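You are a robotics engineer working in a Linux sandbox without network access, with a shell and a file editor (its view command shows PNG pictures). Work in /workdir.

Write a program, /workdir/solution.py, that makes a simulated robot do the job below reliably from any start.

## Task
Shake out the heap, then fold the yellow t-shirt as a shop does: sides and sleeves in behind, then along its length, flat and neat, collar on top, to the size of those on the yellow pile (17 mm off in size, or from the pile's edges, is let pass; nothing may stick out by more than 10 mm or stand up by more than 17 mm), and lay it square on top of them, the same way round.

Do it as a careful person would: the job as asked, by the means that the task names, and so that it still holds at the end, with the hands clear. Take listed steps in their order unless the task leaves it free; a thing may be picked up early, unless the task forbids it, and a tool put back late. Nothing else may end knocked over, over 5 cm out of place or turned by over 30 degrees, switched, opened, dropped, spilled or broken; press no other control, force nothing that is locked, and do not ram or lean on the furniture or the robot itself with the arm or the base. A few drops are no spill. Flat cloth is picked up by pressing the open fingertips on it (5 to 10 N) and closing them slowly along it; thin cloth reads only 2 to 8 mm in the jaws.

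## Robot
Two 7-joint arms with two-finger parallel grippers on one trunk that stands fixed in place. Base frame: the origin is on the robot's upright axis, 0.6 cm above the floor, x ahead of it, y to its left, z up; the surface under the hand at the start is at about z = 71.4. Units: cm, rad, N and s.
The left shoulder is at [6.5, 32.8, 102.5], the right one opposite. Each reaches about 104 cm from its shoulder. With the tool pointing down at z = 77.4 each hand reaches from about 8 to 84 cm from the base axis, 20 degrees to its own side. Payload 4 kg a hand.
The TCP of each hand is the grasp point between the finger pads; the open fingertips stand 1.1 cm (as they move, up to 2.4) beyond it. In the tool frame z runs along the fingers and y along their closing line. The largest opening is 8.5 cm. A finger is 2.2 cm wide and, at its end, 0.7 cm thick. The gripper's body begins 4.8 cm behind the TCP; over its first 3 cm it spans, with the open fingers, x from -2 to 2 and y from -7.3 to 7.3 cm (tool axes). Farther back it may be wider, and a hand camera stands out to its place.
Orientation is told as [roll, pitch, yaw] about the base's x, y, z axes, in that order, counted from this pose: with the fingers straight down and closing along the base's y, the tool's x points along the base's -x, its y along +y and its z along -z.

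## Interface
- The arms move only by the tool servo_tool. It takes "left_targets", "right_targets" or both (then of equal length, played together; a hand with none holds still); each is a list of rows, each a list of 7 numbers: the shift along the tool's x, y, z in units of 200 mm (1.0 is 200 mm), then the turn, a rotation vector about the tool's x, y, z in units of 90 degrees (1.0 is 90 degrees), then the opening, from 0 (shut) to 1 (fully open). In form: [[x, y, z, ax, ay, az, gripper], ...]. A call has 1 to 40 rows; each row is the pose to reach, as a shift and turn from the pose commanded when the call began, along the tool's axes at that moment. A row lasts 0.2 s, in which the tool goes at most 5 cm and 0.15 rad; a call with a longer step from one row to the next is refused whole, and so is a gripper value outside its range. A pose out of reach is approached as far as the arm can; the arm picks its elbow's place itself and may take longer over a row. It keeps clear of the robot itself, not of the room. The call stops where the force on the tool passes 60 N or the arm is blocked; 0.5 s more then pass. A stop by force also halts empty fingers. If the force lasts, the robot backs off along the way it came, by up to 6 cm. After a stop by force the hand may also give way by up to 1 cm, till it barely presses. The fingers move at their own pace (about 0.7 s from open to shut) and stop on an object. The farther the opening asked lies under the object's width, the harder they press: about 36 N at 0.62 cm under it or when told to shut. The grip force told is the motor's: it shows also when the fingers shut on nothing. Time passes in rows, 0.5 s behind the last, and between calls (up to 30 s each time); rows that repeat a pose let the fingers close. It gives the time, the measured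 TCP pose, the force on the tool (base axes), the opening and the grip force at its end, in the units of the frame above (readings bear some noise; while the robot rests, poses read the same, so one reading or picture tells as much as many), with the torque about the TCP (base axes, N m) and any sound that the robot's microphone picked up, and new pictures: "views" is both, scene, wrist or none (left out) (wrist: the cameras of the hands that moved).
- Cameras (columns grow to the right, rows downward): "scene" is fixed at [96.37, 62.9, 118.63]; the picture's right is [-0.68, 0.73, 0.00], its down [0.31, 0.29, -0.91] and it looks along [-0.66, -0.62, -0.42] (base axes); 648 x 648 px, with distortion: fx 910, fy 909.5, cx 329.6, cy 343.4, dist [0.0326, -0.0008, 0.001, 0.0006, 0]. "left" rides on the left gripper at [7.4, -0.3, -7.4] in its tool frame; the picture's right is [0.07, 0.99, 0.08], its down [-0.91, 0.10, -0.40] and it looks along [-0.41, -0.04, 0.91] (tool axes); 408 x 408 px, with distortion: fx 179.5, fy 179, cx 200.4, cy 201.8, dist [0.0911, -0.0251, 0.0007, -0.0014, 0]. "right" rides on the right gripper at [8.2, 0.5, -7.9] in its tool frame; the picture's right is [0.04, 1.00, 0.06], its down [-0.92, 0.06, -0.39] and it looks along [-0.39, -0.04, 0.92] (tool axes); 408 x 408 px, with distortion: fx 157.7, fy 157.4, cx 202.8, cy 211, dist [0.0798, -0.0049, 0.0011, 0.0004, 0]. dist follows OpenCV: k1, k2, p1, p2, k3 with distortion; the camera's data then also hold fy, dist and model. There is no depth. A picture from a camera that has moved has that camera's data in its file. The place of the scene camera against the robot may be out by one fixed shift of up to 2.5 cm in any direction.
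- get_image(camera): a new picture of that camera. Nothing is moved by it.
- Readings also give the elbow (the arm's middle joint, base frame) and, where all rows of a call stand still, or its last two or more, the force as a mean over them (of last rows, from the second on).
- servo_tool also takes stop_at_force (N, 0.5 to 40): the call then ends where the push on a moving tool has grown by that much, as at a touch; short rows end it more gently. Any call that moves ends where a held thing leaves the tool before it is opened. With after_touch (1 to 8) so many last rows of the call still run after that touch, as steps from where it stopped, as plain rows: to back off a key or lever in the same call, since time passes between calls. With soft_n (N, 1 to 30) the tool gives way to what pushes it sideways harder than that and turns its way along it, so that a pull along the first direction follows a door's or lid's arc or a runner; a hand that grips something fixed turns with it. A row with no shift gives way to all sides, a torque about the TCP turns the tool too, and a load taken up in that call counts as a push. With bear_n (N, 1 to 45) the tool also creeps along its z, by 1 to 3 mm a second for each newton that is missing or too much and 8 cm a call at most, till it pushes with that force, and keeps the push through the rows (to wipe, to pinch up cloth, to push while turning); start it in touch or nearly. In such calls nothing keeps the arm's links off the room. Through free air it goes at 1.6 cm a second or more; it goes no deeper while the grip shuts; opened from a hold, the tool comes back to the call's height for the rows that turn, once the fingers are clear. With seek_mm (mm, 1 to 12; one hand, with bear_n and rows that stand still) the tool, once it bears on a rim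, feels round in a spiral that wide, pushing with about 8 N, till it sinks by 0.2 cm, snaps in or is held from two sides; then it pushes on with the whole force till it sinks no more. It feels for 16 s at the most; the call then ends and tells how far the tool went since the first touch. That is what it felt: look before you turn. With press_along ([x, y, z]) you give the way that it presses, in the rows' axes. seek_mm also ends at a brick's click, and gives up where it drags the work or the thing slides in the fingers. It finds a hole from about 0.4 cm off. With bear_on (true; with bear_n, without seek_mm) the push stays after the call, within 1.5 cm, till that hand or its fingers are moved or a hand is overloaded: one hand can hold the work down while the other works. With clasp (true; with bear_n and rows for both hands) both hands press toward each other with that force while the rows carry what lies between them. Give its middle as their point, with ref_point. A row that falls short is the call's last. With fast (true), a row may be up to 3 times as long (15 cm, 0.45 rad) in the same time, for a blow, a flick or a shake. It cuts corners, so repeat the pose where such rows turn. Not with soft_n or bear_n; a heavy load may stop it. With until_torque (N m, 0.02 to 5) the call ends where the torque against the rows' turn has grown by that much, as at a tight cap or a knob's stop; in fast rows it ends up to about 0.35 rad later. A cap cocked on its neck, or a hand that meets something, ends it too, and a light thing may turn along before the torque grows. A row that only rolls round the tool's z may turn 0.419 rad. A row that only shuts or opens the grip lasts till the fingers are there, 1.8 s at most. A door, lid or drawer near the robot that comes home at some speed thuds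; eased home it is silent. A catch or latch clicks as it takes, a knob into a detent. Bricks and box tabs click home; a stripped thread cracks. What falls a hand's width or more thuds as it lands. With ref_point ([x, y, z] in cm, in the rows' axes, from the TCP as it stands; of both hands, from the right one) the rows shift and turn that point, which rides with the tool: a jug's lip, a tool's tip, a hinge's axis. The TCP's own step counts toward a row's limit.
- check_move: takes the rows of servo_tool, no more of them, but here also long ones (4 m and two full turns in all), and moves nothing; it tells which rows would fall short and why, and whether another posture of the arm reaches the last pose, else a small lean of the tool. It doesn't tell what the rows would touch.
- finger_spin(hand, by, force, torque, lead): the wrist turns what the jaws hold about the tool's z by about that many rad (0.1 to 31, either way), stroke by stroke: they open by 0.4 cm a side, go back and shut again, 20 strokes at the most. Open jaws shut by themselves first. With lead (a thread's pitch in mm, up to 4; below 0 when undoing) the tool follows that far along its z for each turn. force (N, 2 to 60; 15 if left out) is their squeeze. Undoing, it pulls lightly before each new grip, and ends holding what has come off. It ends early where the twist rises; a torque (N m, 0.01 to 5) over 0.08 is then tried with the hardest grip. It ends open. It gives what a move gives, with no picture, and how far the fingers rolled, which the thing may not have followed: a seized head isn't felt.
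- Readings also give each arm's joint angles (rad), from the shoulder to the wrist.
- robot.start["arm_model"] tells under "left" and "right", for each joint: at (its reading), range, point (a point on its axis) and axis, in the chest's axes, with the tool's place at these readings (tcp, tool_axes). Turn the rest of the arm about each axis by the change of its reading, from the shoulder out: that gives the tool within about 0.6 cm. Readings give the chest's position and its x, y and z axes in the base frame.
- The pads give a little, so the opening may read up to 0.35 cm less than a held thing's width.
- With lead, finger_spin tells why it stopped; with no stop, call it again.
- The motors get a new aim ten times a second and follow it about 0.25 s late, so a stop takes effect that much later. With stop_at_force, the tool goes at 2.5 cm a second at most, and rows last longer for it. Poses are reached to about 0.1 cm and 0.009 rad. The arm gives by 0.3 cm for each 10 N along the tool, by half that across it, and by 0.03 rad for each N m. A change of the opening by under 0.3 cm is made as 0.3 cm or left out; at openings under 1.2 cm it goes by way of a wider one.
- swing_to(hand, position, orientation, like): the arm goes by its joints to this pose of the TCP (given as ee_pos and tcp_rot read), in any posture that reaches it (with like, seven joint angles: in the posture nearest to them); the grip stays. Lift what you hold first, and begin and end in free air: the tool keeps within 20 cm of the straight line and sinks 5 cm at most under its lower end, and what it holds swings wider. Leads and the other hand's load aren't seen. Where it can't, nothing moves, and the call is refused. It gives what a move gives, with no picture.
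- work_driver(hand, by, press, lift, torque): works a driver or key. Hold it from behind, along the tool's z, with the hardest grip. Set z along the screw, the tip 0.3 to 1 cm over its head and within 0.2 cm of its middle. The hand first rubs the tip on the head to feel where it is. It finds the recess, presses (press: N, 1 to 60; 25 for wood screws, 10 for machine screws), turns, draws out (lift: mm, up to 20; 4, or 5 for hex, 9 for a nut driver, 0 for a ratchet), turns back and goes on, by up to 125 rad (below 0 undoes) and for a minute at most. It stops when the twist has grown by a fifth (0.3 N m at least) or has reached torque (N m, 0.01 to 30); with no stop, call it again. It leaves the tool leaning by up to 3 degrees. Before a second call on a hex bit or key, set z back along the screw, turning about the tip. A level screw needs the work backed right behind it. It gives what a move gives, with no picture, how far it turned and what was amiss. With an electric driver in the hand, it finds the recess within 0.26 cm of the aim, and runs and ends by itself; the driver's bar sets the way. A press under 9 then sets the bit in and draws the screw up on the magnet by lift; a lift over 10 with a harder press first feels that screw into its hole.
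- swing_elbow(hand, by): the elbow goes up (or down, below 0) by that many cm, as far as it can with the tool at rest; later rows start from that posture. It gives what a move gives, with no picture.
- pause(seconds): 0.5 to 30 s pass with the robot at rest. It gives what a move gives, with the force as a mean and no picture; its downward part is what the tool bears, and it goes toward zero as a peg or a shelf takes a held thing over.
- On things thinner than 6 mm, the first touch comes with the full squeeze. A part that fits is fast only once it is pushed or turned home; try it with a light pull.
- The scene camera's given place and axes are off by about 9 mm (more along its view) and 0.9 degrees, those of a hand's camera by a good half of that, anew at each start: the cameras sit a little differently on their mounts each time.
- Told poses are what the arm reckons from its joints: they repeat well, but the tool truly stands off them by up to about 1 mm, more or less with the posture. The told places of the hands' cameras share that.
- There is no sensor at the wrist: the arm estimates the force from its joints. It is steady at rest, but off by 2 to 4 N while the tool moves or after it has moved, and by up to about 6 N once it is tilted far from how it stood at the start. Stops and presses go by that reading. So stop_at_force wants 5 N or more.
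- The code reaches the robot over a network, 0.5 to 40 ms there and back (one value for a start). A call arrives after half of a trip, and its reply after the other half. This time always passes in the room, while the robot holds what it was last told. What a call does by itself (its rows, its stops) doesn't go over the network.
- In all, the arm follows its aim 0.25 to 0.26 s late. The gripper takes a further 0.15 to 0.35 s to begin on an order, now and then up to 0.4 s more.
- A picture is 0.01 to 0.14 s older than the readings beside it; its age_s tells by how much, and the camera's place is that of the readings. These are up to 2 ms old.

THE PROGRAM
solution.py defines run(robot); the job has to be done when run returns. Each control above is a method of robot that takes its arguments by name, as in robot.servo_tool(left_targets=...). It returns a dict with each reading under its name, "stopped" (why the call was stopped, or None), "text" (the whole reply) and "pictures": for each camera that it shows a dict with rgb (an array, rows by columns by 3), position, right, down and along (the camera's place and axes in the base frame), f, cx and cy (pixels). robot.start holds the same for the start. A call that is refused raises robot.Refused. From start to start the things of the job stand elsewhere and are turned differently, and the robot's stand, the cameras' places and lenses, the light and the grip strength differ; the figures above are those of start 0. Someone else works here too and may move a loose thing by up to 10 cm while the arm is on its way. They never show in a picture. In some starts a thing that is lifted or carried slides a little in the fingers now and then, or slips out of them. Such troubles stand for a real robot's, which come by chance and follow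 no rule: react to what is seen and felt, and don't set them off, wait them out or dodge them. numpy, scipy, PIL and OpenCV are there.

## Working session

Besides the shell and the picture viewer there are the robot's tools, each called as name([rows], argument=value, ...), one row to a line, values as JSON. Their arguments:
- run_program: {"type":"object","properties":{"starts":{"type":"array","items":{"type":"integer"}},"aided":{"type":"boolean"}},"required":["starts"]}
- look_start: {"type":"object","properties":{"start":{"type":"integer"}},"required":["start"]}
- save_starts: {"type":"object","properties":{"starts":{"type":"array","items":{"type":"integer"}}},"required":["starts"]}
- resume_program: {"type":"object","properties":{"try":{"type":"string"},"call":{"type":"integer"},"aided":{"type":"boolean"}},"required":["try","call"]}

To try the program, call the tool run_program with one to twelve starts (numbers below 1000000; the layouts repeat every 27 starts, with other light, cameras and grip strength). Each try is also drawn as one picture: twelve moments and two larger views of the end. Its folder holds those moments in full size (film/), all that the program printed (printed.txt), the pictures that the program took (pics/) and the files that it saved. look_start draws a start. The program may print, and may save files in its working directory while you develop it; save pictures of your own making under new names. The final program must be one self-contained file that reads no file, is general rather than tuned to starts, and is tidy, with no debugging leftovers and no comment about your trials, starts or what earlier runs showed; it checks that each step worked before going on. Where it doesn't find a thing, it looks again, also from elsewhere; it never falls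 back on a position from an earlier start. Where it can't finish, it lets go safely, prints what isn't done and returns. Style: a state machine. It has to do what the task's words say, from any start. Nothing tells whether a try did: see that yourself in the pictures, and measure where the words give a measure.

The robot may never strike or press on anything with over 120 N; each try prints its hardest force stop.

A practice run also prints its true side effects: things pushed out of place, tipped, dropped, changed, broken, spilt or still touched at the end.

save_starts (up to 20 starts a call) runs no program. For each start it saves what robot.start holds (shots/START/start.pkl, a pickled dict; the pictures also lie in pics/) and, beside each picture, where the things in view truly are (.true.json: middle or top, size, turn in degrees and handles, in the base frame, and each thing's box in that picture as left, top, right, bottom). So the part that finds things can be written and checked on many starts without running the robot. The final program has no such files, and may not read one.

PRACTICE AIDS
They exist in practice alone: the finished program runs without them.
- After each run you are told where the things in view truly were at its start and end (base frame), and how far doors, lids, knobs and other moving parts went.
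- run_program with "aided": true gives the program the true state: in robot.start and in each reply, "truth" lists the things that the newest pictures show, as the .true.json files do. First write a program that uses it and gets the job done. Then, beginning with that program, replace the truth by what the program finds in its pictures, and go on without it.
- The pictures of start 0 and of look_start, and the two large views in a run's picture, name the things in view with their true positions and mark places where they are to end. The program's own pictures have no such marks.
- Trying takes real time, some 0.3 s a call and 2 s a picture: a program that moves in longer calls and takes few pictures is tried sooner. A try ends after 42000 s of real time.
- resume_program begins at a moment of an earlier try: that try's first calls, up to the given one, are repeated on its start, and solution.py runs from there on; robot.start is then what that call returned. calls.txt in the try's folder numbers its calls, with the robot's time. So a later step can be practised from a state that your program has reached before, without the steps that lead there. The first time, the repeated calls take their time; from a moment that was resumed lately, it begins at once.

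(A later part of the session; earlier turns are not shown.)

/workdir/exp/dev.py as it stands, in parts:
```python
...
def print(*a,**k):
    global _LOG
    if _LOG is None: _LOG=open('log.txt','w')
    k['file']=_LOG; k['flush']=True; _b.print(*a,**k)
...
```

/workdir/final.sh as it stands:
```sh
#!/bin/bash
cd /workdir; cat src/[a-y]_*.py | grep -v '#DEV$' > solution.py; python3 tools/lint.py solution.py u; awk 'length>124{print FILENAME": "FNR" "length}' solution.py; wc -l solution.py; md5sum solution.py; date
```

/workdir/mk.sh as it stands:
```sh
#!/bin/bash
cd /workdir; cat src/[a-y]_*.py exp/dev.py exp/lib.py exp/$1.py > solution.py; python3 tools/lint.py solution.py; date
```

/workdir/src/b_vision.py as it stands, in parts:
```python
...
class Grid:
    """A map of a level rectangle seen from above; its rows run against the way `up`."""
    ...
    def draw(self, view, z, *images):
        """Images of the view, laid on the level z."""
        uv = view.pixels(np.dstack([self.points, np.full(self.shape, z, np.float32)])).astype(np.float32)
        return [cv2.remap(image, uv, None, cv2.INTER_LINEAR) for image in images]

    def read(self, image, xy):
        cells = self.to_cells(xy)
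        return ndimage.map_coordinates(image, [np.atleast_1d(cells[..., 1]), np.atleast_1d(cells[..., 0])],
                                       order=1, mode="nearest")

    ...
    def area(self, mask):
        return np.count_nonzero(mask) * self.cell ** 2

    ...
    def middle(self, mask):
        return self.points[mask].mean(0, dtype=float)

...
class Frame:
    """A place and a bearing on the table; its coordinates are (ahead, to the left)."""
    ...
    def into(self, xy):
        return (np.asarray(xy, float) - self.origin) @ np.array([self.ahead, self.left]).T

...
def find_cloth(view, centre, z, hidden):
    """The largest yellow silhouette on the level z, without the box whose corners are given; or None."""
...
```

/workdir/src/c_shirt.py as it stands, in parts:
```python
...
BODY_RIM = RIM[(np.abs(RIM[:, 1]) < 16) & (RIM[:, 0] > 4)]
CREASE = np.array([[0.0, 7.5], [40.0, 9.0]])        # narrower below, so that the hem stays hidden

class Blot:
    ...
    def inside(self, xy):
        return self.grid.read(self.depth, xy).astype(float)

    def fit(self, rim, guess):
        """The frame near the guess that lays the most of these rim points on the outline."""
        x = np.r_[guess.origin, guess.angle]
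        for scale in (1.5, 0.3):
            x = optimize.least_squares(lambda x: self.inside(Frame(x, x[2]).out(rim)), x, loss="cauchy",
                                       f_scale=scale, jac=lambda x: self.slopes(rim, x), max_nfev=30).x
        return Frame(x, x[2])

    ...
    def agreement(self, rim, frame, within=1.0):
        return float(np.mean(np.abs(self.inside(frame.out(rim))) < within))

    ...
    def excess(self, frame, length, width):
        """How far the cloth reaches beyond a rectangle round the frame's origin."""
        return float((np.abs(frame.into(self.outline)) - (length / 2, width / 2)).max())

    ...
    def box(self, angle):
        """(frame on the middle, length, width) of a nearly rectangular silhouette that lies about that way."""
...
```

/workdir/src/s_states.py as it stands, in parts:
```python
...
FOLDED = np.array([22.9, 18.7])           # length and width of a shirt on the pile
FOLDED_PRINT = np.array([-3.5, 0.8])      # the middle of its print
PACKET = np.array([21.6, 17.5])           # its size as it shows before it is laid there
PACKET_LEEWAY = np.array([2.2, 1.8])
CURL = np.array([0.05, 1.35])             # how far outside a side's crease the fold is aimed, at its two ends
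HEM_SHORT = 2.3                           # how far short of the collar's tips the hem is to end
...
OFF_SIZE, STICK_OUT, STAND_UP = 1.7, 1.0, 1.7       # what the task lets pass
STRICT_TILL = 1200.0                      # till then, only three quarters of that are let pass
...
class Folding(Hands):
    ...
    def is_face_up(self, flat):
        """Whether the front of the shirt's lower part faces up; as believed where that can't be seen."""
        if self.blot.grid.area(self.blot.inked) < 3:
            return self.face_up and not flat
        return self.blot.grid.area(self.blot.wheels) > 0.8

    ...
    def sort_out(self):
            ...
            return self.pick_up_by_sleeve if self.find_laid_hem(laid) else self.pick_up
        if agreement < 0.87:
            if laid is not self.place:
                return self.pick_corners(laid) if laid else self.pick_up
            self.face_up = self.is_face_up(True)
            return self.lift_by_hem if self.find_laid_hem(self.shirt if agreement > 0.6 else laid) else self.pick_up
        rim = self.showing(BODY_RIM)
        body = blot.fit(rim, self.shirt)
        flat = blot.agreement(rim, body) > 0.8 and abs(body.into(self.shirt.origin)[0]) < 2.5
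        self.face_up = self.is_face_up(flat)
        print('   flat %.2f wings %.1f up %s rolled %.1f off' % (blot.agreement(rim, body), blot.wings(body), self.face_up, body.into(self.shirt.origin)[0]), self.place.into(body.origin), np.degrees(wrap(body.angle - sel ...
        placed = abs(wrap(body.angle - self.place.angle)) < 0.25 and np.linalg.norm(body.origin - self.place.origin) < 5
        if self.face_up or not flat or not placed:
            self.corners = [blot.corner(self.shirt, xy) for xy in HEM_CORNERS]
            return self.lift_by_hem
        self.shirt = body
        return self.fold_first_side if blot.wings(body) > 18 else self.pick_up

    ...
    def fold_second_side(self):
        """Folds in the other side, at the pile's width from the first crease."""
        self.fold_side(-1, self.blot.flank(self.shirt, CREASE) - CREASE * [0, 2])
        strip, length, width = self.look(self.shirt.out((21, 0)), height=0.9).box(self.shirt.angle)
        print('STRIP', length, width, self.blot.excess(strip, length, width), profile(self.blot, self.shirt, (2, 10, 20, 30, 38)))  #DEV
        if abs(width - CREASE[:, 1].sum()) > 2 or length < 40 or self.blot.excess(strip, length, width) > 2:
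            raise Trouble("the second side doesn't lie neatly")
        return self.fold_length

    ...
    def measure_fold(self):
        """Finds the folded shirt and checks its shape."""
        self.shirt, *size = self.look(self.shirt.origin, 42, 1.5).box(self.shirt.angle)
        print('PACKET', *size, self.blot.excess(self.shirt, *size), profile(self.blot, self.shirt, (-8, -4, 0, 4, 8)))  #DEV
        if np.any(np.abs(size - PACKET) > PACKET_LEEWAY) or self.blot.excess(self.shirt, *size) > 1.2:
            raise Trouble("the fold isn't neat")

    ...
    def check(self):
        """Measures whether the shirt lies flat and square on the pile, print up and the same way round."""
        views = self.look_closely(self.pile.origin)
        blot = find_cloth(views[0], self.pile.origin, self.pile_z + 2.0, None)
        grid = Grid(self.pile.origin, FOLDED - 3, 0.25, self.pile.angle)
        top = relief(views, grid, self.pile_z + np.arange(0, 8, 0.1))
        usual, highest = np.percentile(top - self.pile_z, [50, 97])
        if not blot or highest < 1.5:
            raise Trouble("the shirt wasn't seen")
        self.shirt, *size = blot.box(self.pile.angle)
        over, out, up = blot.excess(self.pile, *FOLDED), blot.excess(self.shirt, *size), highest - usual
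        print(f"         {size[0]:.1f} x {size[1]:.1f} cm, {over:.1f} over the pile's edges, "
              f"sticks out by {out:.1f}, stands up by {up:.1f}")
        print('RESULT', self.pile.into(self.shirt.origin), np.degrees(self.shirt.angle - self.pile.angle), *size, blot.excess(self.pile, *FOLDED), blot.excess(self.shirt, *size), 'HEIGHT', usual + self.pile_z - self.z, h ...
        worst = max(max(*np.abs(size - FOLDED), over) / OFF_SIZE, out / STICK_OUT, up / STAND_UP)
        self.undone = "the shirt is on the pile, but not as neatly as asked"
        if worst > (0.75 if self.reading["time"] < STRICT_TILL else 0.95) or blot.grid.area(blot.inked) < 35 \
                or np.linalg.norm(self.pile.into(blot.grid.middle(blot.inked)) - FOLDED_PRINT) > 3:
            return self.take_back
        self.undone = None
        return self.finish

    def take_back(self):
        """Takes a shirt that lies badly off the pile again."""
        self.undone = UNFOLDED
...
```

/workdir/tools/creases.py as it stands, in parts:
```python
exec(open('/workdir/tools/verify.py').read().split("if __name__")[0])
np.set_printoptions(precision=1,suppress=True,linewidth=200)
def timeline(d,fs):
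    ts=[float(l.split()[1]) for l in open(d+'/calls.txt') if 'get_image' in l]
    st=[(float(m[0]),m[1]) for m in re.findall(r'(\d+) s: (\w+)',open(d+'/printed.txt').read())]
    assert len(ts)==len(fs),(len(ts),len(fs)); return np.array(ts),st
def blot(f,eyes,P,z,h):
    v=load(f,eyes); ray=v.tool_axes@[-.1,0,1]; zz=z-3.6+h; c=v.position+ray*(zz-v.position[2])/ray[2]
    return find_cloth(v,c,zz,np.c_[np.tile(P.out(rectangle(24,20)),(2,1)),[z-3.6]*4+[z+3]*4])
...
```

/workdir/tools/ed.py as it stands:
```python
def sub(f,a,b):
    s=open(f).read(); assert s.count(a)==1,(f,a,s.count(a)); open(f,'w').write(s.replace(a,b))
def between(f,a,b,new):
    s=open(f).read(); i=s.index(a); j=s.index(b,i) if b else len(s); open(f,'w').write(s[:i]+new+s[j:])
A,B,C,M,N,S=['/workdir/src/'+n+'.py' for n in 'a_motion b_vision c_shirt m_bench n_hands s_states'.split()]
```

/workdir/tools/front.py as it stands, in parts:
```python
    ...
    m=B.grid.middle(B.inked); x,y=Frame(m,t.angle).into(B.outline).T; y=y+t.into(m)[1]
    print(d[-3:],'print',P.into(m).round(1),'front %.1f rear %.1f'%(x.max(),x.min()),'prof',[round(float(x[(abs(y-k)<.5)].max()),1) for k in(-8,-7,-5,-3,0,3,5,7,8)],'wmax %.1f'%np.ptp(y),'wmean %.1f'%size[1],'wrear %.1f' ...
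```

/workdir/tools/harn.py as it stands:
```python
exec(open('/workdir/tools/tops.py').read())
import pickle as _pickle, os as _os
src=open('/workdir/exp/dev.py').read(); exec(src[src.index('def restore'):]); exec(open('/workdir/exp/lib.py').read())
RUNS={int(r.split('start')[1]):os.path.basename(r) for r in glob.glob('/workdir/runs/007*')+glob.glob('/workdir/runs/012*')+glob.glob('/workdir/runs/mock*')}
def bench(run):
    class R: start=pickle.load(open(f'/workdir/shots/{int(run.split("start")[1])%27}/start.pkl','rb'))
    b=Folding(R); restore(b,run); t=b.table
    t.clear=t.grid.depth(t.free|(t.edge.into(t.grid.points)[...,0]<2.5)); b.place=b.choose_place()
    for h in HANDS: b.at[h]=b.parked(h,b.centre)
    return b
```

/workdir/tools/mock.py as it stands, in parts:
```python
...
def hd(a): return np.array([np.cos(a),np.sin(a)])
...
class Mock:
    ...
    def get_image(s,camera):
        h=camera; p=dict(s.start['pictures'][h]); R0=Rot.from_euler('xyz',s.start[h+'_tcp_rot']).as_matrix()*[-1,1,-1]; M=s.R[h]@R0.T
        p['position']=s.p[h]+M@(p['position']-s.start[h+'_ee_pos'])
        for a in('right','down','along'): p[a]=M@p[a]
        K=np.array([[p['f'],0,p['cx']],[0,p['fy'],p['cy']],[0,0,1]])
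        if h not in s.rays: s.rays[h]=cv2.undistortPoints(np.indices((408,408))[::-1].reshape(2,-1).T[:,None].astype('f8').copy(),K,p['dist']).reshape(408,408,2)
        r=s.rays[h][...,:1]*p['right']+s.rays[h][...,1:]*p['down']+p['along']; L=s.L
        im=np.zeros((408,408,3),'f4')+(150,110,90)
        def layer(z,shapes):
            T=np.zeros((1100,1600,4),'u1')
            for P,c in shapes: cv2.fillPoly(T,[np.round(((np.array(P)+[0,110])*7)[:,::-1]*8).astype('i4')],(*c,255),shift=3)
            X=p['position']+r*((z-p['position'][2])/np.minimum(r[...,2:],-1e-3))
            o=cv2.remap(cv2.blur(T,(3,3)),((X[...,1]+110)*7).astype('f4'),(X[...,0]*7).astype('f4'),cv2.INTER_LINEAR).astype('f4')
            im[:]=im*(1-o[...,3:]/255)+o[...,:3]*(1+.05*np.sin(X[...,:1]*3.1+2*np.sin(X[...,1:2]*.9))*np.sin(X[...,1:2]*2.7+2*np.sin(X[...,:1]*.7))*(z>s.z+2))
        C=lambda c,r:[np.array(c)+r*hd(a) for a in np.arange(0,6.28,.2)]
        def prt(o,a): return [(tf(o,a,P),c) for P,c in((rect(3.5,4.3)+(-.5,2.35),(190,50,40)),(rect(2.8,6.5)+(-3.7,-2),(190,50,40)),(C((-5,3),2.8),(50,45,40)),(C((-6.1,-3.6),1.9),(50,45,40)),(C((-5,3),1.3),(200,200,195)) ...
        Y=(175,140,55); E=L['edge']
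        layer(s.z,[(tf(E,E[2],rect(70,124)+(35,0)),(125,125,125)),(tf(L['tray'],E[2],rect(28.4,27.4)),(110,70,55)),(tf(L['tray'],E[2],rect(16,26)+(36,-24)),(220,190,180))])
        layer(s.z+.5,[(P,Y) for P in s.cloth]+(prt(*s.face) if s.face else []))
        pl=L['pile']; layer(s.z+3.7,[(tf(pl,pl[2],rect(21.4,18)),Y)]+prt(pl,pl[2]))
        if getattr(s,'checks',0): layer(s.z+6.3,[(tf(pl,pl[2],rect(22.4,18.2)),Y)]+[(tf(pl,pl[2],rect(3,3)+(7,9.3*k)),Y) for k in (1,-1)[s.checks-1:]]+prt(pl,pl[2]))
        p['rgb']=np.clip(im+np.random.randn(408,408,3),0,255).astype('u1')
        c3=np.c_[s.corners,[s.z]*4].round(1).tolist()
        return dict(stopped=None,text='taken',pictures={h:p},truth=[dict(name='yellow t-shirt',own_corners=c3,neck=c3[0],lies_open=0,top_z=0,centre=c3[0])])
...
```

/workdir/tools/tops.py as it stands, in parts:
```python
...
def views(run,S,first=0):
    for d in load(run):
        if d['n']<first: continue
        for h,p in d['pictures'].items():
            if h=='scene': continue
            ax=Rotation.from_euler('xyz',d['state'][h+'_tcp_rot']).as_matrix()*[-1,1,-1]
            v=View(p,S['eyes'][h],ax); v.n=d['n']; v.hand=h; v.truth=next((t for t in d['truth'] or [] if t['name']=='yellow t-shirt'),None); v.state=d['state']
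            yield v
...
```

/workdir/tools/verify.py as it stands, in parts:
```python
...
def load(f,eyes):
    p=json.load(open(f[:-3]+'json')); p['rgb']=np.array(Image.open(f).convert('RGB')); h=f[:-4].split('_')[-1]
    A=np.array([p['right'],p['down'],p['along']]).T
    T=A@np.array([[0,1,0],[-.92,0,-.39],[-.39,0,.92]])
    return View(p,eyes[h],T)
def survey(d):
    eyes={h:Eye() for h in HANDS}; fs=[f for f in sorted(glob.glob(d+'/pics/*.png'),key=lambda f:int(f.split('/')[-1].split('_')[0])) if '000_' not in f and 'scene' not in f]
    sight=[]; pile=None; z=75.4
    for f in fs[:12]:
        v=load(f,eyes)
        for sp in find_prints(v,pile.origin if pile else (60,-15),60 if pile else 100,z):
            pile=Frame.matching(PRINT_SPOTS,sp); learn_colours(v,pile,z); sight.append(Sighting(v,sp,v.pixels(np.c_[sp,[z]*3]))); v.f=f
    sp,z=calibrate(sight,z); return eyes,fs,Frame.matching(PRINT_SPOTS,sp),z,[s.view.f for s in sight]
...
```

View /workdir/view/a.png

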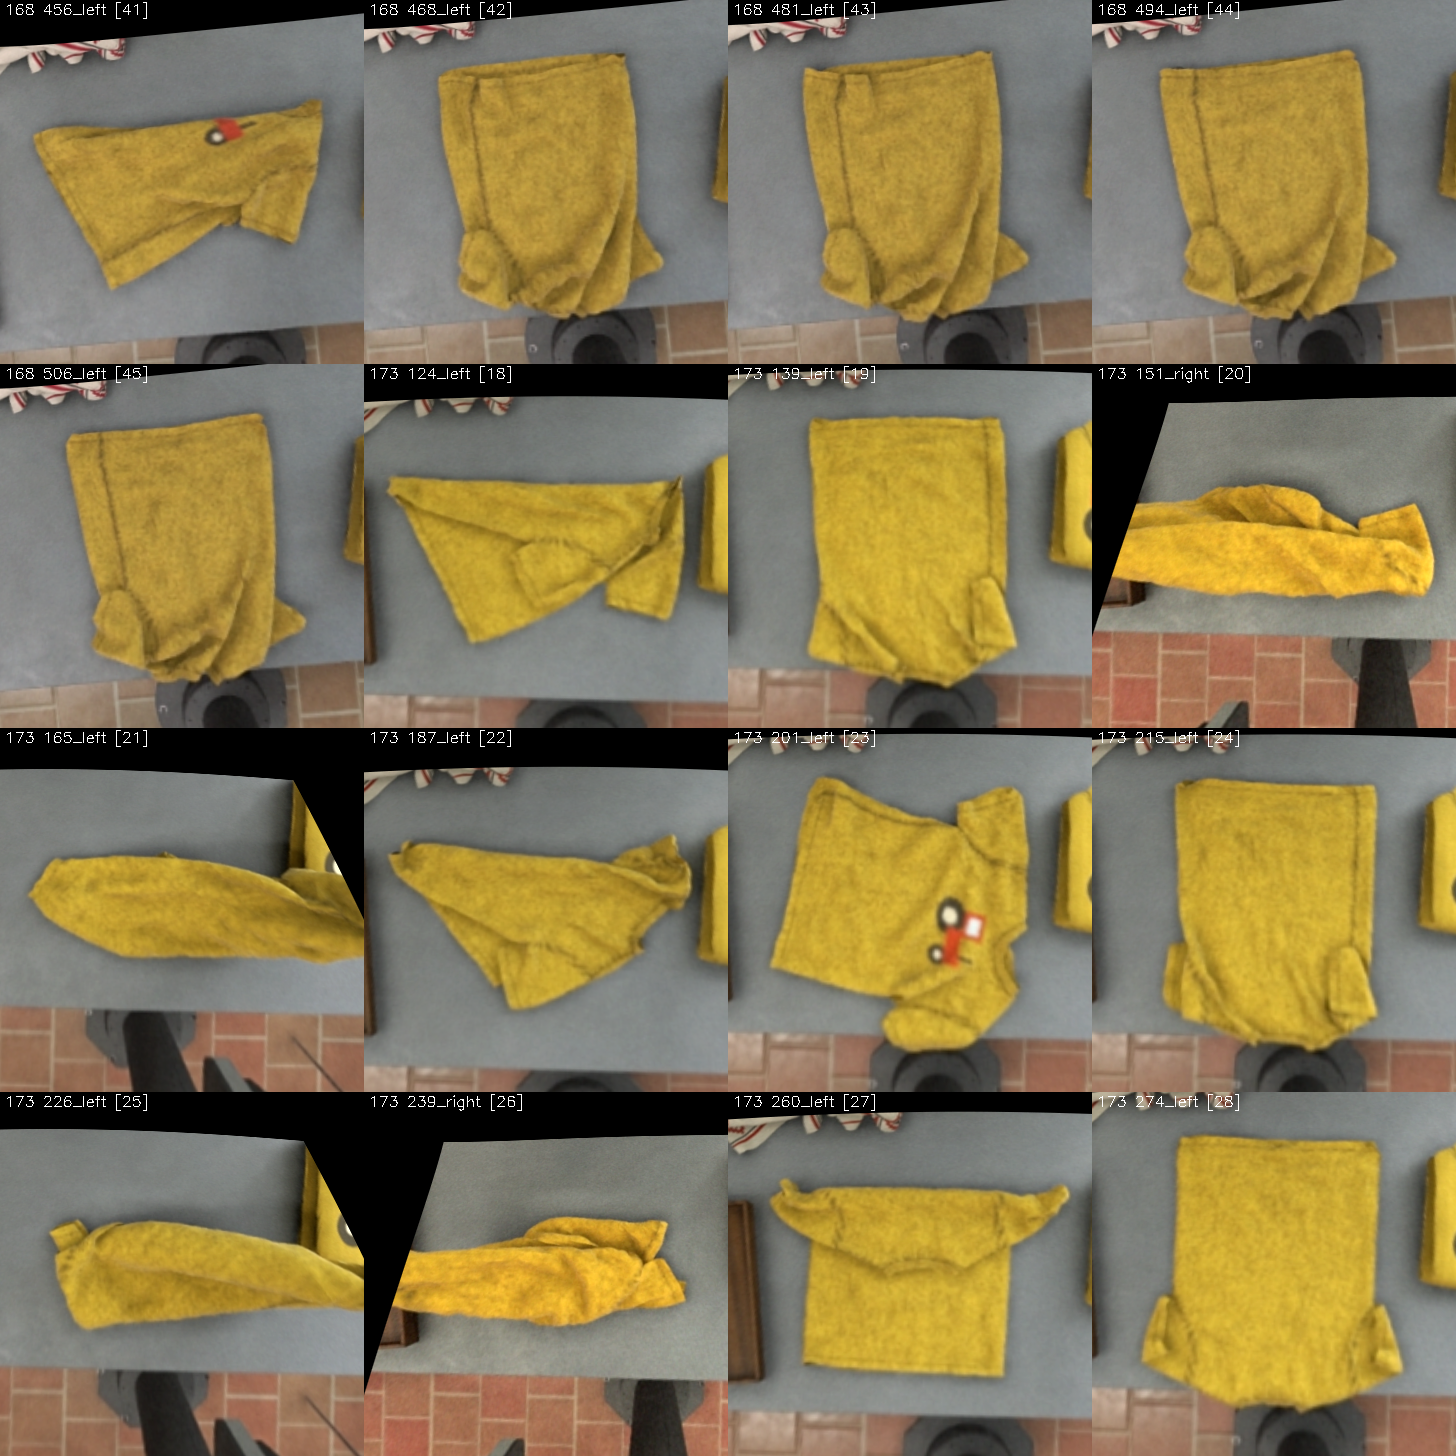

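```bash
cd /workdir && cat > tools/lens.py <<'E'
exec(open('/workdir/tools/creases.py').read().rsplit("if __name__",1)[0])
T=[]
for d in sys.argv[1:]:
  eyes,fs,P,z,sf=survey(d); ts,st=timeline(d,fs)
  for k,(t,s) in enumerate(st):
    if s!='fold_length' or st[k+1][1]!='stack': continue
    i=np.searchsorted(ts,t+.6)-1; B0=blot(fs[i-2],eyes,P,z,.3); F=B0.hem()[1]
    B=blot(fs[i],eyes,P,z,.9); Sx,L,W=B.box(F.angle); x=Sx.into(B.outline)[:,0]
    hem=np.mean([Sx.into(l[np.argmax(B.inside(l)>0)])[0] for l in (Sx.out(np.linspace((-30,s*(W/2-3.6)),(0,s*(W/2-3.6)),300)) for s in(1,-1))])
    H=Frame(Sx.out((hem,0)),Sx.angle)
    B2=blot(fs[i+2],eyes,P,z,1.5); Pk,l,w=B2.box(F.angle); x2=H.into(B2.outline)[:,0]
    out=[d[-3:],int(t),'dur',st[k+1][0]-t,'strip %.1f x %.1f'%(x.max()-hem,W),'fold at %.1f end %.1f packet %.1f x %.1f turn %.1f ex %.1f'%(x2.min(),x2.max(),l,w,np.degrees(Pk.angle-Sx.angle),B2.excess(Pk,l,w))]
    if st[k+2][1]=='check':
        B3=find_cloth(load(fs[i+3],eyes),P.origin,z+2,None); x3=Frame(B3.grid.middle(B3.inked),P.angle).into(B3.outline)[:,0]; out+=['front %.1f rear %.1f'%(x3.max(),x3.min())]
    print(*out)
    v=load(fs[i+2],eyes); G=Grid(H.out((32,0)),(32,32),32/365,H.angle); im=G.draw(v,z-2.1,v.rgb)[0]; im=np.clip(im*(125/max(np.median(im[im.sum(2)>0]),1)),0,255).astype('u1'); cv2.putText(im,d[-3:]+' %d'%t,(4,14),0,.5,(255,255,255),1); T.append(im)
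while len(T)%4: T.append(0*T[0])
Image.fromarray(np.vstack([np.hstack(T[i:i+4]) for i in range(0,len(T),4)])).save('/workdir/view/a.png')
E
python3 tools/lens.py runs/029_*; awk '$2>318 && $2<388' runs/029_start167/calls.txt | tr '\n' ';'
```

```text
162 304 dur 33.0 strip 43.8 x 16.5 fold at 21.0 end 42.8 packet 21.7 x 17.4 turn 1.1 ex 0.2 front 13.8 rear -8.5
163 285 dur 21.0 strip 43.2 x 17.6 fold at 21.4 end 44.0 packet 21.8 x 18.4 turn -4.2 ex 0.3 front 14.0 rear -9.3
164 304 dur 20.0 strip 42.5 x 16.6 fold at 20.9 end 42.5 packet 21.4 x 17.4 turn -1.9 ex 0.4 front 14.2 rear -8.7
165 393 dur 32.0 strip 43.2 x 17.8 fold at 21.0 end 42.3 packet 21.5 x 17.8 turn 1.8 ex 0.4 front 13.4 rear -9.7
166 386 dur 25.0 strip 43.6 x 17.5 fold at 20.8 end 42.8 packet 22.1 x 18.0 turn -0.5 ex 0.3 front 13.4 rear -9.9
166 764 dur 25.0 strip 43.7 x 17.2 fold at 21.3 end 43.7 packet 22.5 x 17.7 turn 1.3 ex 0.4 front 14.2 rear -9.6
167 320 dur 32.0 strip 42.5 x 16.9 fold at 20.8 end 42.7 packet 22.0 x 17.8 turn 3.0 ex 0.9 front 16.7 rear -6.1
168 1190 dur 25.0 strip 43.0 x 17.1 fold at 21.2 end 43.5 packet 21.8 x 17.8 turn -5.2 ex 0.6 front 14.5 rear -9.2
169 361 dur 39.0 strip 43.5 x 16.7 fold at 21.2 end 43.3 packet 22.2 x 17.2 turn -1.2 ex 0.4 front 14.5 rear -8.8
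170 255 dur 21.0 strip 44.0 x 17.1 fold at 21.2 end 43.2 packet 21.9 x 17.6 turn -1.2 ex 0.2 front 14.1 rear -8.9
170 586 dur 32.0 strip 44.5 x 17.0 fold at 20.8 end 43.5 packet 22.7 x 17.3 turn 0.8 ex 0.3 front 13.3 rear -9.9
171 254 dur 20.0 strip 43.3 x 17.5 fold at 21.2 end 42.9 packet 21.5 x 18.4 turn -2.1 ex 0.8 front 14.3 rear -8.9
172 313 dur 25.0 strip 42.7 x 17.4 fold at 21.0 end 43.1 packet 22.0 x 17.8 turn -3.5 ex 0.4 front 13.8 rear -9.0
173 548 dur 20.0 strip 44.1 x 18.0 fold at 21.2 end 43.5 packet 22.5 x 18.3 turn 1.6 ex 0.4 front 14.0 rear -8.8
141 319.2 s servo_tool;142 320.2 s pause;143 320.2 s get_image;144 324.5 s servo_tool;145 326.9 s servo_tool;146 328.5 s servo_tool;147 331.7 s servo_tool;148 332.8 s servo_tool;149 333.7 s servo_tool;150 335.0 s servo_tool;151 336.6 s servo_tool;152 343.6 s servo_tool;153 346.3 s servo_tool;154 348.8 s servo_tool;155 350.2 s servo_tool;156 351.7 s servo_tool;157 355.4 s servo_tool;158 356.4 s pause;159 356.5 s get_image;160 358.9 s servo_tool;161 359.9 s pause;162 359.9 s get_image;163 365.1 s servo_tool;164 366.8 s servo_tool;165 368.4 s servo_tool;166 370.7 s servo_tool;167 374.4 s servo_tool;168 379.7 s servo_tool;169 382.2 s servo_tool;170 384.4 s servo_tool;171 386.1 s servo_tool;
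```

View /workdir/view/a.png

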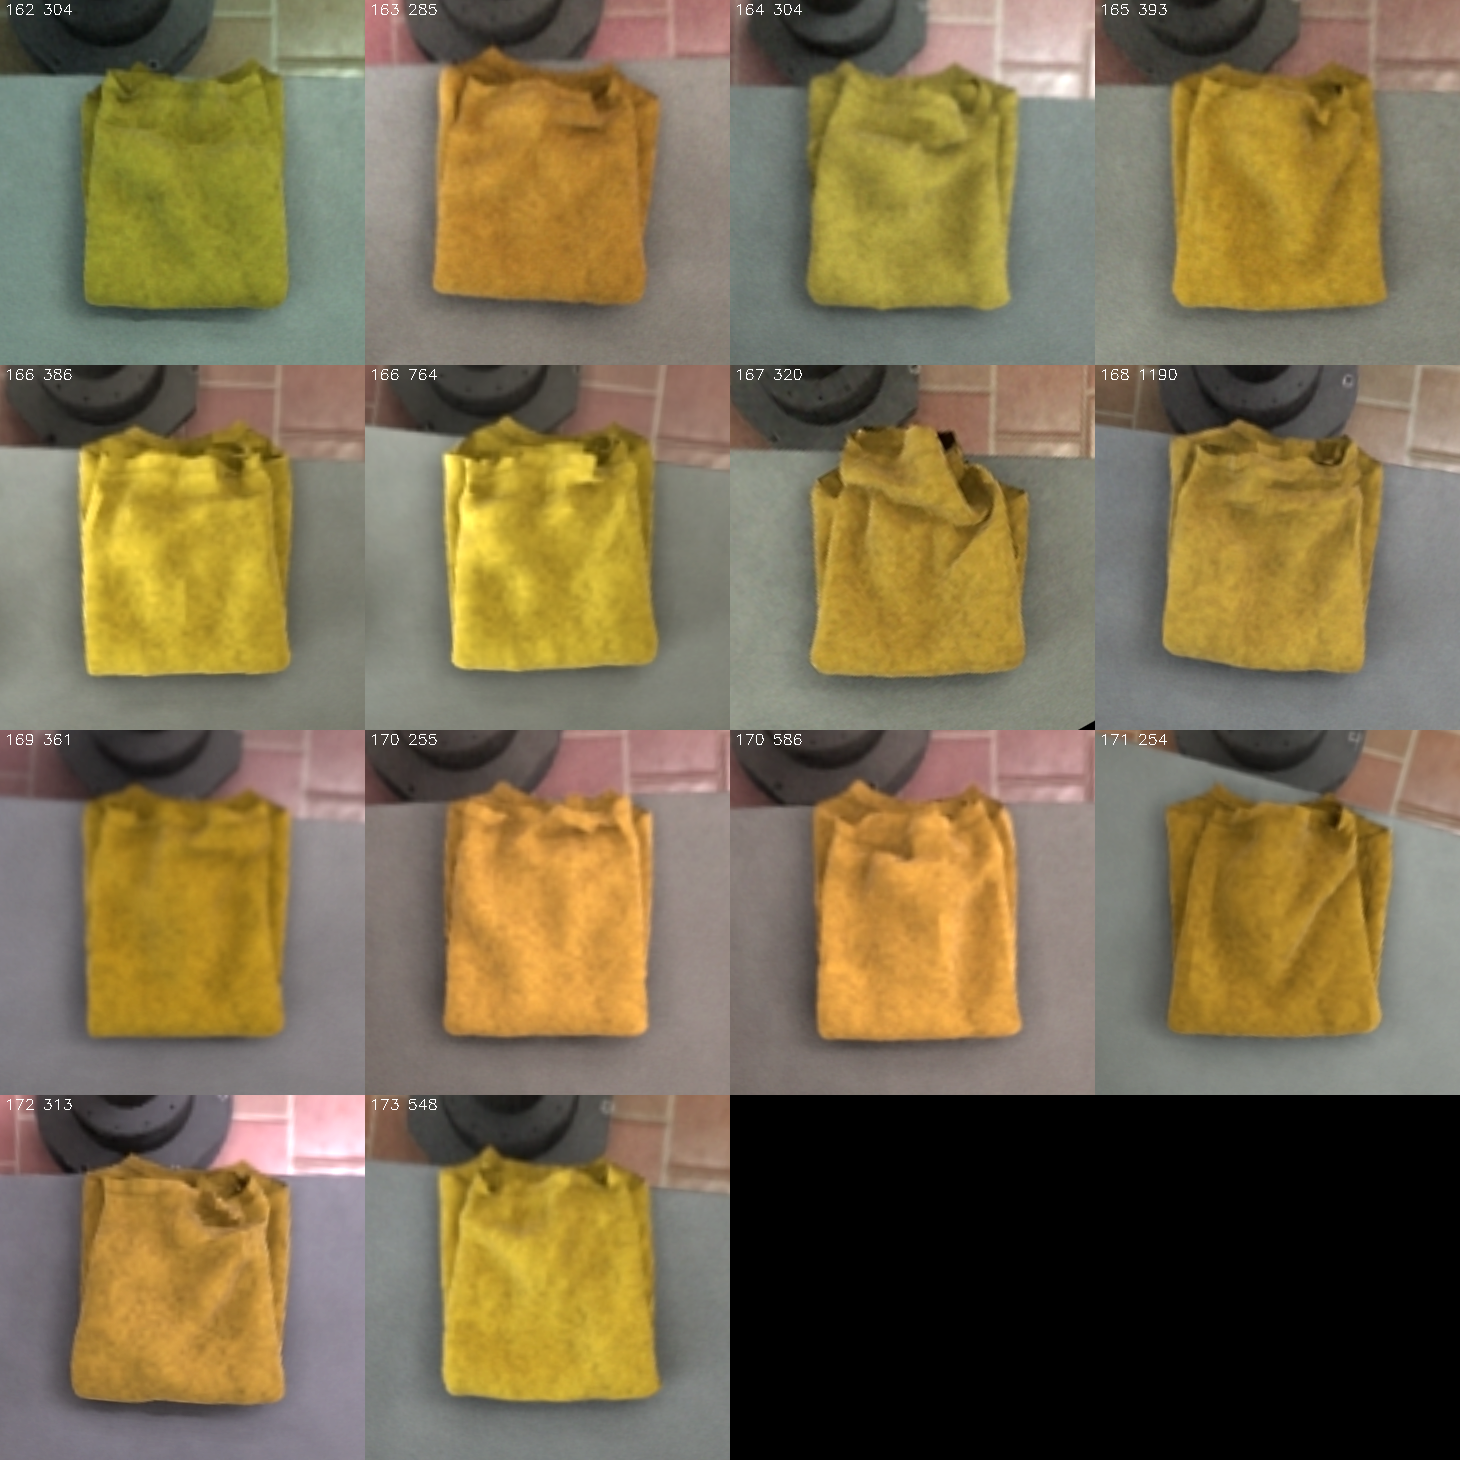

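```bash
cd /workdir && sed -i "s/    print(\*out)\n    v=load/XX/" tools/lens.py && python3 - <<'E'
s=open('/workdir/tools/lens.py').read()
s=s.replace("    print(*out)\n","    print(*out,'fill %.3f'%(B2.area/l/w))\n").replace("out+=['front %.1f rear %.1f'%(x3.max(),x3.min())]","y3=P.into(B3.outline)[:,1]; out+=['front %.1f med %.1f rear %.1f'%(x3.max(),np.median(x3[(x3>0)&(abs(y3)<6)]),x3.min())]")
open('/workdir/tools/lens.py','w').write(s)
E
python3 tools/lens.py runs/029_* | cut -d' ' -f1,2,22-; cat > /tmp/f.py <<'E'
exec(open('/workdir/tools/harn.py').read())
import re
for f in sorted(sum((glob.glob(f'/workdir/runs/{r}*/log.txt') for r in sys.argv[1:]),[])):
    run=f.split('/')[-2]; txt=open(f).read()
    for n,res in zip(re.findall(r'STATE check (\d+)',txt),re.findall(r'RESULT (.*)',txt)):
        S=survey(run); v=next(iter(views(run,S,int(n)+1))); P=S['P']
        B=find_cloth(v,P.origin,S['pile_z']+2,None); x,y=P.into(B.outline).T; m=P.into(B.grid.middle(B.inked))
        tr=v.truth
        print(run,n,'ink %.0f'%B.grid.area(B.inked),m.round(1),'med %.1f'%(np.median(x[(x>0)&(abs(y)<6)])-m[0]),tr and (P.into(np.array(tr['own_corners'])[:2,:2])[:,0]-P.into(tr['neck'][:2])[0]).round(1),tr and 'neck %.1f'%(P.into(tr['neck'][:2])[0]-m[0]))
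E
python3 /tmp/f.py 02 2>&1 | tail -50; grep -h "rolled" runs/02[0-8]*/log.txt | awk '{print $2,$4,$6,$8}' | awk '$4>1.5||$4<-1.5' | tr '\n' ';'
```

```text
162 304 front 13.8 med 12.9 rear -8.5 fill 0.954
163 285 front 14.0 med 12.8 rear -9.3 fill 0.935
164 304 front 14.2 med 13.1 rear -8.7 fill 0.955
165 393 front 13.4 med 12.6 rear -9.7 fill 0.961
166 386 front 13.4 med 12.4 rear -9.9 fill 0.955
166 764 front 14.2 med 12.9 rear -9.6 fill 0.930
167 320 front 16.7 med 15.8 rear -6.1 fill 0.911
168 1190 front 14.5 med 13.4 rear -9.2 fill 0.939
169 361 front 14.5 med 13.3 rear -8.8 fill 0.958
170 255 front 14.1 med 13.3 rear -8.9 fill 0.958
170 586 front 13.3 med 12.4 rear -9.9 fill 0.941
171 254 front 14.3 med 13.1 rear -8.9 fill 0.949
172 313 front 13.8 med 13.1 rear -9.0 fill 0.944
173 548 front 14.0 med 12.9 rear -8.8 fill 0.934
023_start57 253 ink 56 [-4.2  0.5] med 14.1 [-1.5 -1.5] neck 13.3
023_start60 182 ink 59 [-3.3  0.6] med 13.4 [-1.1 -1.2] neck 13.2
023_start64 328 ink 61 [-4.1  1.5] med 13.7 [-1.2 -0.8] neck 13.3
023_start67 202 ink 57 [-3.4  1.9] med 13.4 [-0.5 -1.9] neck 13.4
023_start74 204 ink 65 [-3.3  0.9] med 13.1 [-1.6 -3. ] neck 13.0
024_start100 287 ink 64 [-3.3  1.4] med 13.3 [-0.8 -1.1] neck 13.4
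024_start101 206 ink 55 [-2.7  0.6] med 12.9 [-1.7 -1.6] neck 13.0
024_start81 286 ink 57 [-3.7  0.3] med 13.7 [-0.5 -0.2] neck 13.3
024_start83 271 ink 48 [-2.6  1.8] med 12.9 [-2.9 -2.1] neck 13.1
024_start88 328 ink 54 [-3.5  0.1] med 13.4 [ 0.4 -0.1] neck 12.8
024_start89 182 ink 60 [-2.6  0.6] med 13.0 [-3.2 -4.5] neck 12.9
024_start91 184 ink 63 [-2.4  1.6] med 13.4 [-1.5 -3.4] neck 13.3
024_start93 220 ink 65 [-2.7  1.1] med 12.9 [-1.1 -1.1] neck 13.0
024_start95 183 ink 51 [-3.2  1.5] med 14.0 [-1.6 -3.4] neck 14.1
024_start96 259 ink 69 [-3.7  1.9] med 13.3 [ 0.4 -2. ] neck 13.2
025_start109 200 ink 60 [-3.2  0.9] med 12.9 [ 0.2 -3.9] neck 12.2
025_start113 200 ink 66 [-3.4  0.8] med 13.2 [-0.4 -1.1] neck 13.2
025_start113 213 ink 66 [-3.4  0.8] med 13.2 [-0.4 -1.1] neck 13.1
025_start113 226 ink 66 [-3.4  0.8] med 13.2 [-0.4 -1.1] neck 13.2
025_start113 239 ink 66 [-3.4  0.7] med 13.2 [-0.5 -1.2] neck 13.2
025_start119 299 ink 50 [-2.9  1.1] med 13.5 [-1.6 -0.5] neck 13.5
025_start120 373 ink 60 [-1.9  0.1] med 12.5 [-4.2 -2.5] neck 12.6
025_start120 386 ink 59 [-1.9  0.1] med 12.5 [-4.3 -2.6] neck 12.7
025_start120 399 ink 59 [-1.9  0.1] med 12.6 [-4.4 -2.6] neck 12.6
025_start120 412 ink 59 [-2.   0.1] med 12.6 [-4.4 -2.6] neck 12.7
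025_start124 242 ink 57 [-3.1  1. ] med 13.5 [-1.9 -2.4] neck 13.1
025_start125 204 ink 58 [-2.3  1.2] med 13.3 [-1.6 -4. ] neck 13.4
025_start125 217 ink 58 [-2.3  1.2] med 13.4 [-1.6 -4. ] neck 13.4
025_start125 230 ink 59 [-2.3  1.2] med 13.3 [-1.6 -4.1] neck 13.4
025_start125 243 ink 59 [-2.3  1.3] med 13.3 [-1.6 -4.1] neck 13.4
025_start126 199 ink 58 [-1.9  0.9] med 12.9 [-3.4 -2.7] neck 12.8
025_start126 212 ink 58 [-1.9  0.9] med 12.9 [-3.4 -2.7] neck 12.8
025_start129 184 ink 58 [-2.6  0.8] med 13.1 [-1.5 -3.9] neck 13.2
025_start129 197 ink 58 [-2.5  0.8] med 13.1 [-1.5 -3.9] neck 13.1
025_start129 210 ink 58 [-2.5  0.7] med 13.1 [-1.5 -3.9] neck 13.2
025_start129 223 ink 58 [-2.5  0.8] med 13.1 [-1.5 -3.9] neck 13.2
025_start129 461 ink 60 [-2.6  0.5] med 12.2 [-0.3 -4.4] neck 12.1
025_start131 225 ink 64 [-1.7  1.2] med 12.9 [-4.3 -4.3] neck 12.7
025_start132 218 ink 58 [-2.4  1.5] med 12.7 [-2.2 -2.4] neck 12.8
025_start132 231 ink 58 [-2.3  1.4] med 12.7 [-2.2 -2.3] neck 12.7
025_start132 244 ink 58 [-2.4  1.4] med 12.7 [-2.2 -2.3] neck 12.7
025_start134 222 ink 60 [-2.8  0. ] med 12.8 [-2.2 -0.4] neck 12.8
025_start134 235 ink 60 [-2.8  0. ] med 12.8 [-2.2 -0.4] neck 12.8
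026_start135 181 ink 63 [-2.8  0.3] med 13.1 [-1.6 -2.5] neck 13.0
026_start141 196 ink 59 [-3.8  0.7] med 14.2 [-0.3  2.4] neck 13.0
026_start144 259 ink 65 [-2.9  0.8] med 13.4 [-2.4 -2.7] neck 13.3
026_start148 242 ink 58 [-2.7  1.2] med 13.3 [-3.1 -3.7] neck 13.3
026_start154 217 ink 51 [-3.2  1. ] med 13.9 [-3.2 -2.4] neck 14.0
026_start155 203 ink 62 [-3.3  0.9] med 13.2 [-2.  -1.5] neck 13.2
026_start157 206 ink 61 [-3.3  0.8] med 13.6 [-2.1 -1.7] neck 13.2
0.65 True 10.5 [47.45;0.96 False 0.0 [-0.4;0.95 False 0.3 [-0.35;0.64 True 11.8 [50.42;0.99 False -0.1 [0.2;0.64 True 8.6 [50.04;0.98 False -0.0 [-0.01;0.55 True 10.6 [49.13;0.96 False 0.1 [-0.35;0.50 False 12.0 [47.48;0.79 True 6.4 [49.92;0.89 False -0.2 [-0.65;0.75 True 8.3 [44.92;0.94 False -0.1 [0.42;0.54 True 5.0 [-4.77;0.59 True 12.1 [48.17;0.99 False -0.2 [0.64;0.58 True 9.8 [50.54;0.96 False 0.0 [;0.75 True 0.0 [-0.31;0.54 True 12.5 [48.11;0.99 True 0.1 [;0.62 True 10.0 [49.36;0.99 False -0.4 [0.17;0.60 True 9.2 [47.62;1.00 False -0.1 [0.48;0.65 True 10.2 [49.35;1.00 False -0.0 [-0.51;0.74 False 12.3 [52.09;0.88 True 1.6 [-1.29;0.71 False 0.5 [-1.54;1.00 False 0.3 [-0.55;0.65 True 11.2 [46.96;1.00 False -0.1 [-0.19;0.92 False 1.0 [-1.4;0.51 True 12.1 [44.59;0.90 True 0.6 [-0.32;0.99 False 0.2 [-0.45;0.88 False 1.4 [-1.63;0.58 True 10.1 [50.52;1.00 False 0.1 [0.71;0.98 False 1.0 [-1.56;0.97 False 0.5 [15.2;0.68 True 10.1 [48.36;0.91 True 0.0 [0.8;0.99 False -0.3 [;0.54 True 10.7 [47.19;1.00 False 0.1 [;0.55 True 14.4 [48.84;1.00 False -0.1 [-0.34;0.80 True 1.5 [-0.87;1.00 False 0.3 [-0.79;0.84 False 0.8 [-1.48;0.54 True 13.1 [47.85;1.00 False 0.1 [-0.57;0.79 20.6 True 2.9;0.46 22.7 False 13.1;0.66 22.7 True 10.6;0.62 23.8 True 9.9;0.67 24.8 True 9.9;0.71 22.7 True 8.4;0.54 21.6 False 12.1;0.61 20.1 True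 13.0;0.90 19.9 False 1.8;0.61 15.9 False 12.0;0.49 23.0 True 13.4;0.54 24.1 True 12.2;0.28 16.6 True 17.5;0.66 23.7 True 10.4;0.67 16.6 True 11.6;0.84 20.8 True 2.8;0.67 22.9 True 10.4;0.54 24.7 True 11.1;0.65 21.8 False 2.3;
```

```bash
cd /workdir && cat > /tmp/e.py <<'E'
exec(open('tools/ed.py').read())
sub(C,"CREASE = np.array([[0.0, 7.5], [40.0, 9.0]])","CREASE = np.array([[0.0, 7.6], [40.0, 9.25]])")
sub(C,"9.25]])        # narrower","9.25]])       # narrower")
sub(S,"CURL = np.array([0.05, 1.35])             #","CURL = np.array([0.05, 0.65])             #")
sub(S,"FOLDED_PRINT = np.array([-3.5, 0.8])      # the middle of its print\n",
"FOLDED_PRINT = np.array([-3.0, 0.8])      # the middle of its print\nPRINT_TO_COLLAR = np.array([13.3, 14.1])  # from there to the nape, and to the collar's tips\n")
sub(S,'''        if np.any(np.abs(size - PACKET) > PACKET_LEEWAY) or self.blot.excess(self.shirt, *size) > 1.2:
''','''        square = self.blot.excess(self.shirt, *size) < 1.2 and self.blot.area > 0.915 * np.prod(size)
        if not square or np.any(np.abs(size - PACKET) > PACKET_LEEWAY):
''')
sub(S,'''        self.shirt, *size = blot.box(self.pile.angle)
        over, out, up = blot.excess(self.pile, *FOLDED), blot.excess(self.shirt, *size), highest - usual
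''','''        self.undone = "the shirt is on the pile, but not as neatly as asked"
        motif = self.pile.into(blot.grid.middle(blot.inked)) if blot.grid.area(blot.inked) > 35 else None
        if motif is None or np.linalg.norm(motif - FOLDED_PRINT) > 3:
            return self.take_back
        x, y = self.pile.into(blot.outline).T
        peeping = np.percentile(x[(x > 0) & (np.abs(y) < 8)], [50, 100]) - motif[0] - PRINT_TO_COLLAR
        self.shirt, *size = blot.box(self.pile.angle)
        over, out, up = blot.excess(self.pile, *FOLDED), max(blot.excess(self.shirt, *size), *peeping), highest - usual
''')
between(S,"        worst = max(max(*np.abs(size - FOLDED), over)","        self.undone = None\n",
'''        off = max(*np.abs(size - FOLDED), np.ptp(y) - FOLDED[1], over)
        if max(off / OFF_SIZE, out / STICK_OUT, up / STAND_UP) > (0.75 if self.reading["time"] < STRICT_TILL else 0.95):
            return self.take_back
''')
sub(S,'''        flat = blot.agreement(rim, body) > 0.8 and abs(body.into(self.shirt.origin)[0]) < 2.5
        self.face_up = self.is_face_up(flat)
''','''        spread_out, rolled = blot.agreement(rim, body) > 0.8, abs(body.into(self.shirt.origin)[0]) > 2.5
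        flat = spread_out and not rolled
        self.face_up = self.is_face_up(flat)
        if spread_out and rolled and laid is self.place and not self.face_up:
            return self.pick_up
''')
E
python3 /tmp/e.py; sed -n '/def check/,/def take_back/p' src/s_states.py | cut -c1-130; cat > /tmp/g.py <<'E'
exec(open('/workdir/tools/creases.py').read().rsplit("if __name__",1)[0])
d='/workdir/runs/029_start168'; eyes,fs,P,z,sf=survey(d)
for i in (27,29,30,31,32,42,43,44,45):
    B=blot(fs[i],eyes,P,z,.3); a,F=B.hem(); b=B.fit(BODY_RIM,F); print(i,a,B.agreement(BODY_RIM,b),b.into(F.origin))
E
python3 /tmp/g.py
```

```text
    def check(self):
        """Measures whether the shirt lies flat and square on the pile, print up and the same way round."""
        views = self.look_closely(self.pile.origin)
        blot = find_cloth(views[0], self.pile.origin, self.pile_z + 2.0, None)
        grid = Grid(self.pile.origin, FOLDED - 3, 0.25, self.pile.angle)
        top = relief(views, grid, self.pile_z + np.arange(0, 8, 0.1))
        usual, highest = np.percentile(top - self.pile_z, [50, 97])
        if not blot or highest < 1.5:
            raise Trouble("the shirt wasn't seen")
        self.undone = "the shirt is on the pile, but not as neatly as asked"
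        motif = self.pile.into(blot.grid.middle(blot.inked)) if blot.grid.area(blot.inked) > 35 else None
        if motif is None or np.linalg.norm(motif - FOLDED_PRINT) > 3:
            return self.take_back
        x, y = self.pile.into(blot.outline).T
        peeping = np.percentile(x[(x > 0) & (np.abs(y) < 8)], [50, 100]) - motif[0] - PRINT_TO_COLLAR
        self.shirt, *size = blot.box(self.pile.angle)
        over, out, up = blot.excess(self.pile, *FOLDED), max(blot.excess(self.shirt, *size), *peeping), highest - usual
        print(f"         {size[0]:.1f} x {size[1]:.1f} cm, {over:.1f} over the pile's edges, "
              f"sticks out by {out:.1f}, stands up by {up:.1f}")
        print('RESULT', self.pile.into(self.shirt.origin), np.degrees(self.shirt.angle - self.pile.angle), *size, blot.excess(self
        off = max(*np.abs(size - FOLDED), np.ptp(y) - FOLDED[1], over)
        if max(off / OFF_SIZE, out / STICK_OUT, up / STAND_UP) > (0.75 if self.reading["time"] < STRICT_TILL else 0.95):
            return self.take_back
        self.undone = None
        return self.finish

    def take_back(self):
27 1.0 0.8928571428571429 [0.2 0.3]
29 1.0 0.9196428571428571 [ 4.9 -0.7]
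30 0.55 0.4642857142857143 [ 6.  -1.8]
31 1.0 0.9732142857142857 [ 4.9 -0.7]
32 1.0 0.9821428571428571 [ 4.9 -0.5]
42 0.93 0.5892857142857143 [ 3.1 -1. ]
43 0.98 0.7589285714285714 [3.3 0.6]
44 1.0 0.8214285714285714 [3.  0.6]
45 1.0 0.8125 [2.8 0.7]
```

```bash
cd /workdir && python3 - <<'E'
s=open('/workdir/tools/mock.py').read()
s=s.replace("[s.checks-1:]]+prt(pl,pl[2]))","[s.checks-1:]]+prt(np.array(pl[:2])+1.5*hd(pl[2]),pl[2]))")
open('/workdir/tools/mock.py','w').write(s)
E
./mk.sh f2 && OMP_NUM_THREADS=1 python3 tools/mock.py 0 5 12 15 20 21 && cp -r src old/v25 && ./final.sh && awk 'length>120{print FNR": "length}' solution.py; cat > /tmp/g.py <<'E'
exec(open('/workdir/tools/creases.py').read().rsplit("if __name__",1)[0])
for d in sys.argv[1:]:
    eyes,fs,P,z,sf=survey(d); B=find_cloth(load(fs[-3],eyes),P.origin,z+2,None); x,y=P.into(B.outline).T; m=P.into(B.grid.middle(B.inked))
    print(d[-3:],np.percentile(x[(x>0)&(abs(y)<8)],[50,100])-m[0]-(13.3,14.1),'%.1f'%(np.ptp(y)-18.7))
E
python3 /tmp/g.py runs/029_*
```

```text
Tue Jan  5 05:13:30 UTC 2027
0 t=340 cpu=17 finish 26          the shirt didn't lie neatly on the pile          the shirt didn't lie neatly on the pile DONE False
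5 t=329 cpu=16 finish 26          the shirt didn't lie neatly on the pile          the shirt didn't lie neatly on the pile DONE True
12 t=341 cpu=16 finish 26          the shirt didn't lie neatly on the pile          the shirt didn't lie neatly on the pile DONE False
15 t=352 cpu=17 finish 30          the shirt didn't lie neatly on the pile          the shirt didn't lie neatly on the pile          the shirt didn't lie neatly on the pile DONE False
20 t=347 cpu=16 finish 26          the shirt didn't lie neatly on the pile          the shirt didn't lie neatly on the pile DONE False
21 t=362 cpu=16 finish 26          the shirt didn't lie neatly on the pile          the shirt didn't lie neatly on the pile DONE False
unused ARMPIT
unused CUFF
unused LEAN_Y
unused NECK
unused SHOULDER
unused X
1655 solution.py
1ac081f8cc8c7608a9c2d873f850df46  solution.py
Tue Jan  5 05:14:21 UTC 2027
162 [-0.3 -0.3] -0.2
163 [-0.5 -0.1] 1.7
164 [-0.2  0.1] 0.6
165 [-0.9 -0.7] 0.9
166 [-0.3  0.1] 0.3
167 [2.6 2.6] 0.7
168 [0.1 0.4] 0.1
169 [0.  0.4] 0.9
170 [-0.9 -0.8] 0.2
171 [-0.2  0.2] 1.0
172 [-0.3 -0.3] 0.5
173 [-0.4 -0.1] 1.3
```

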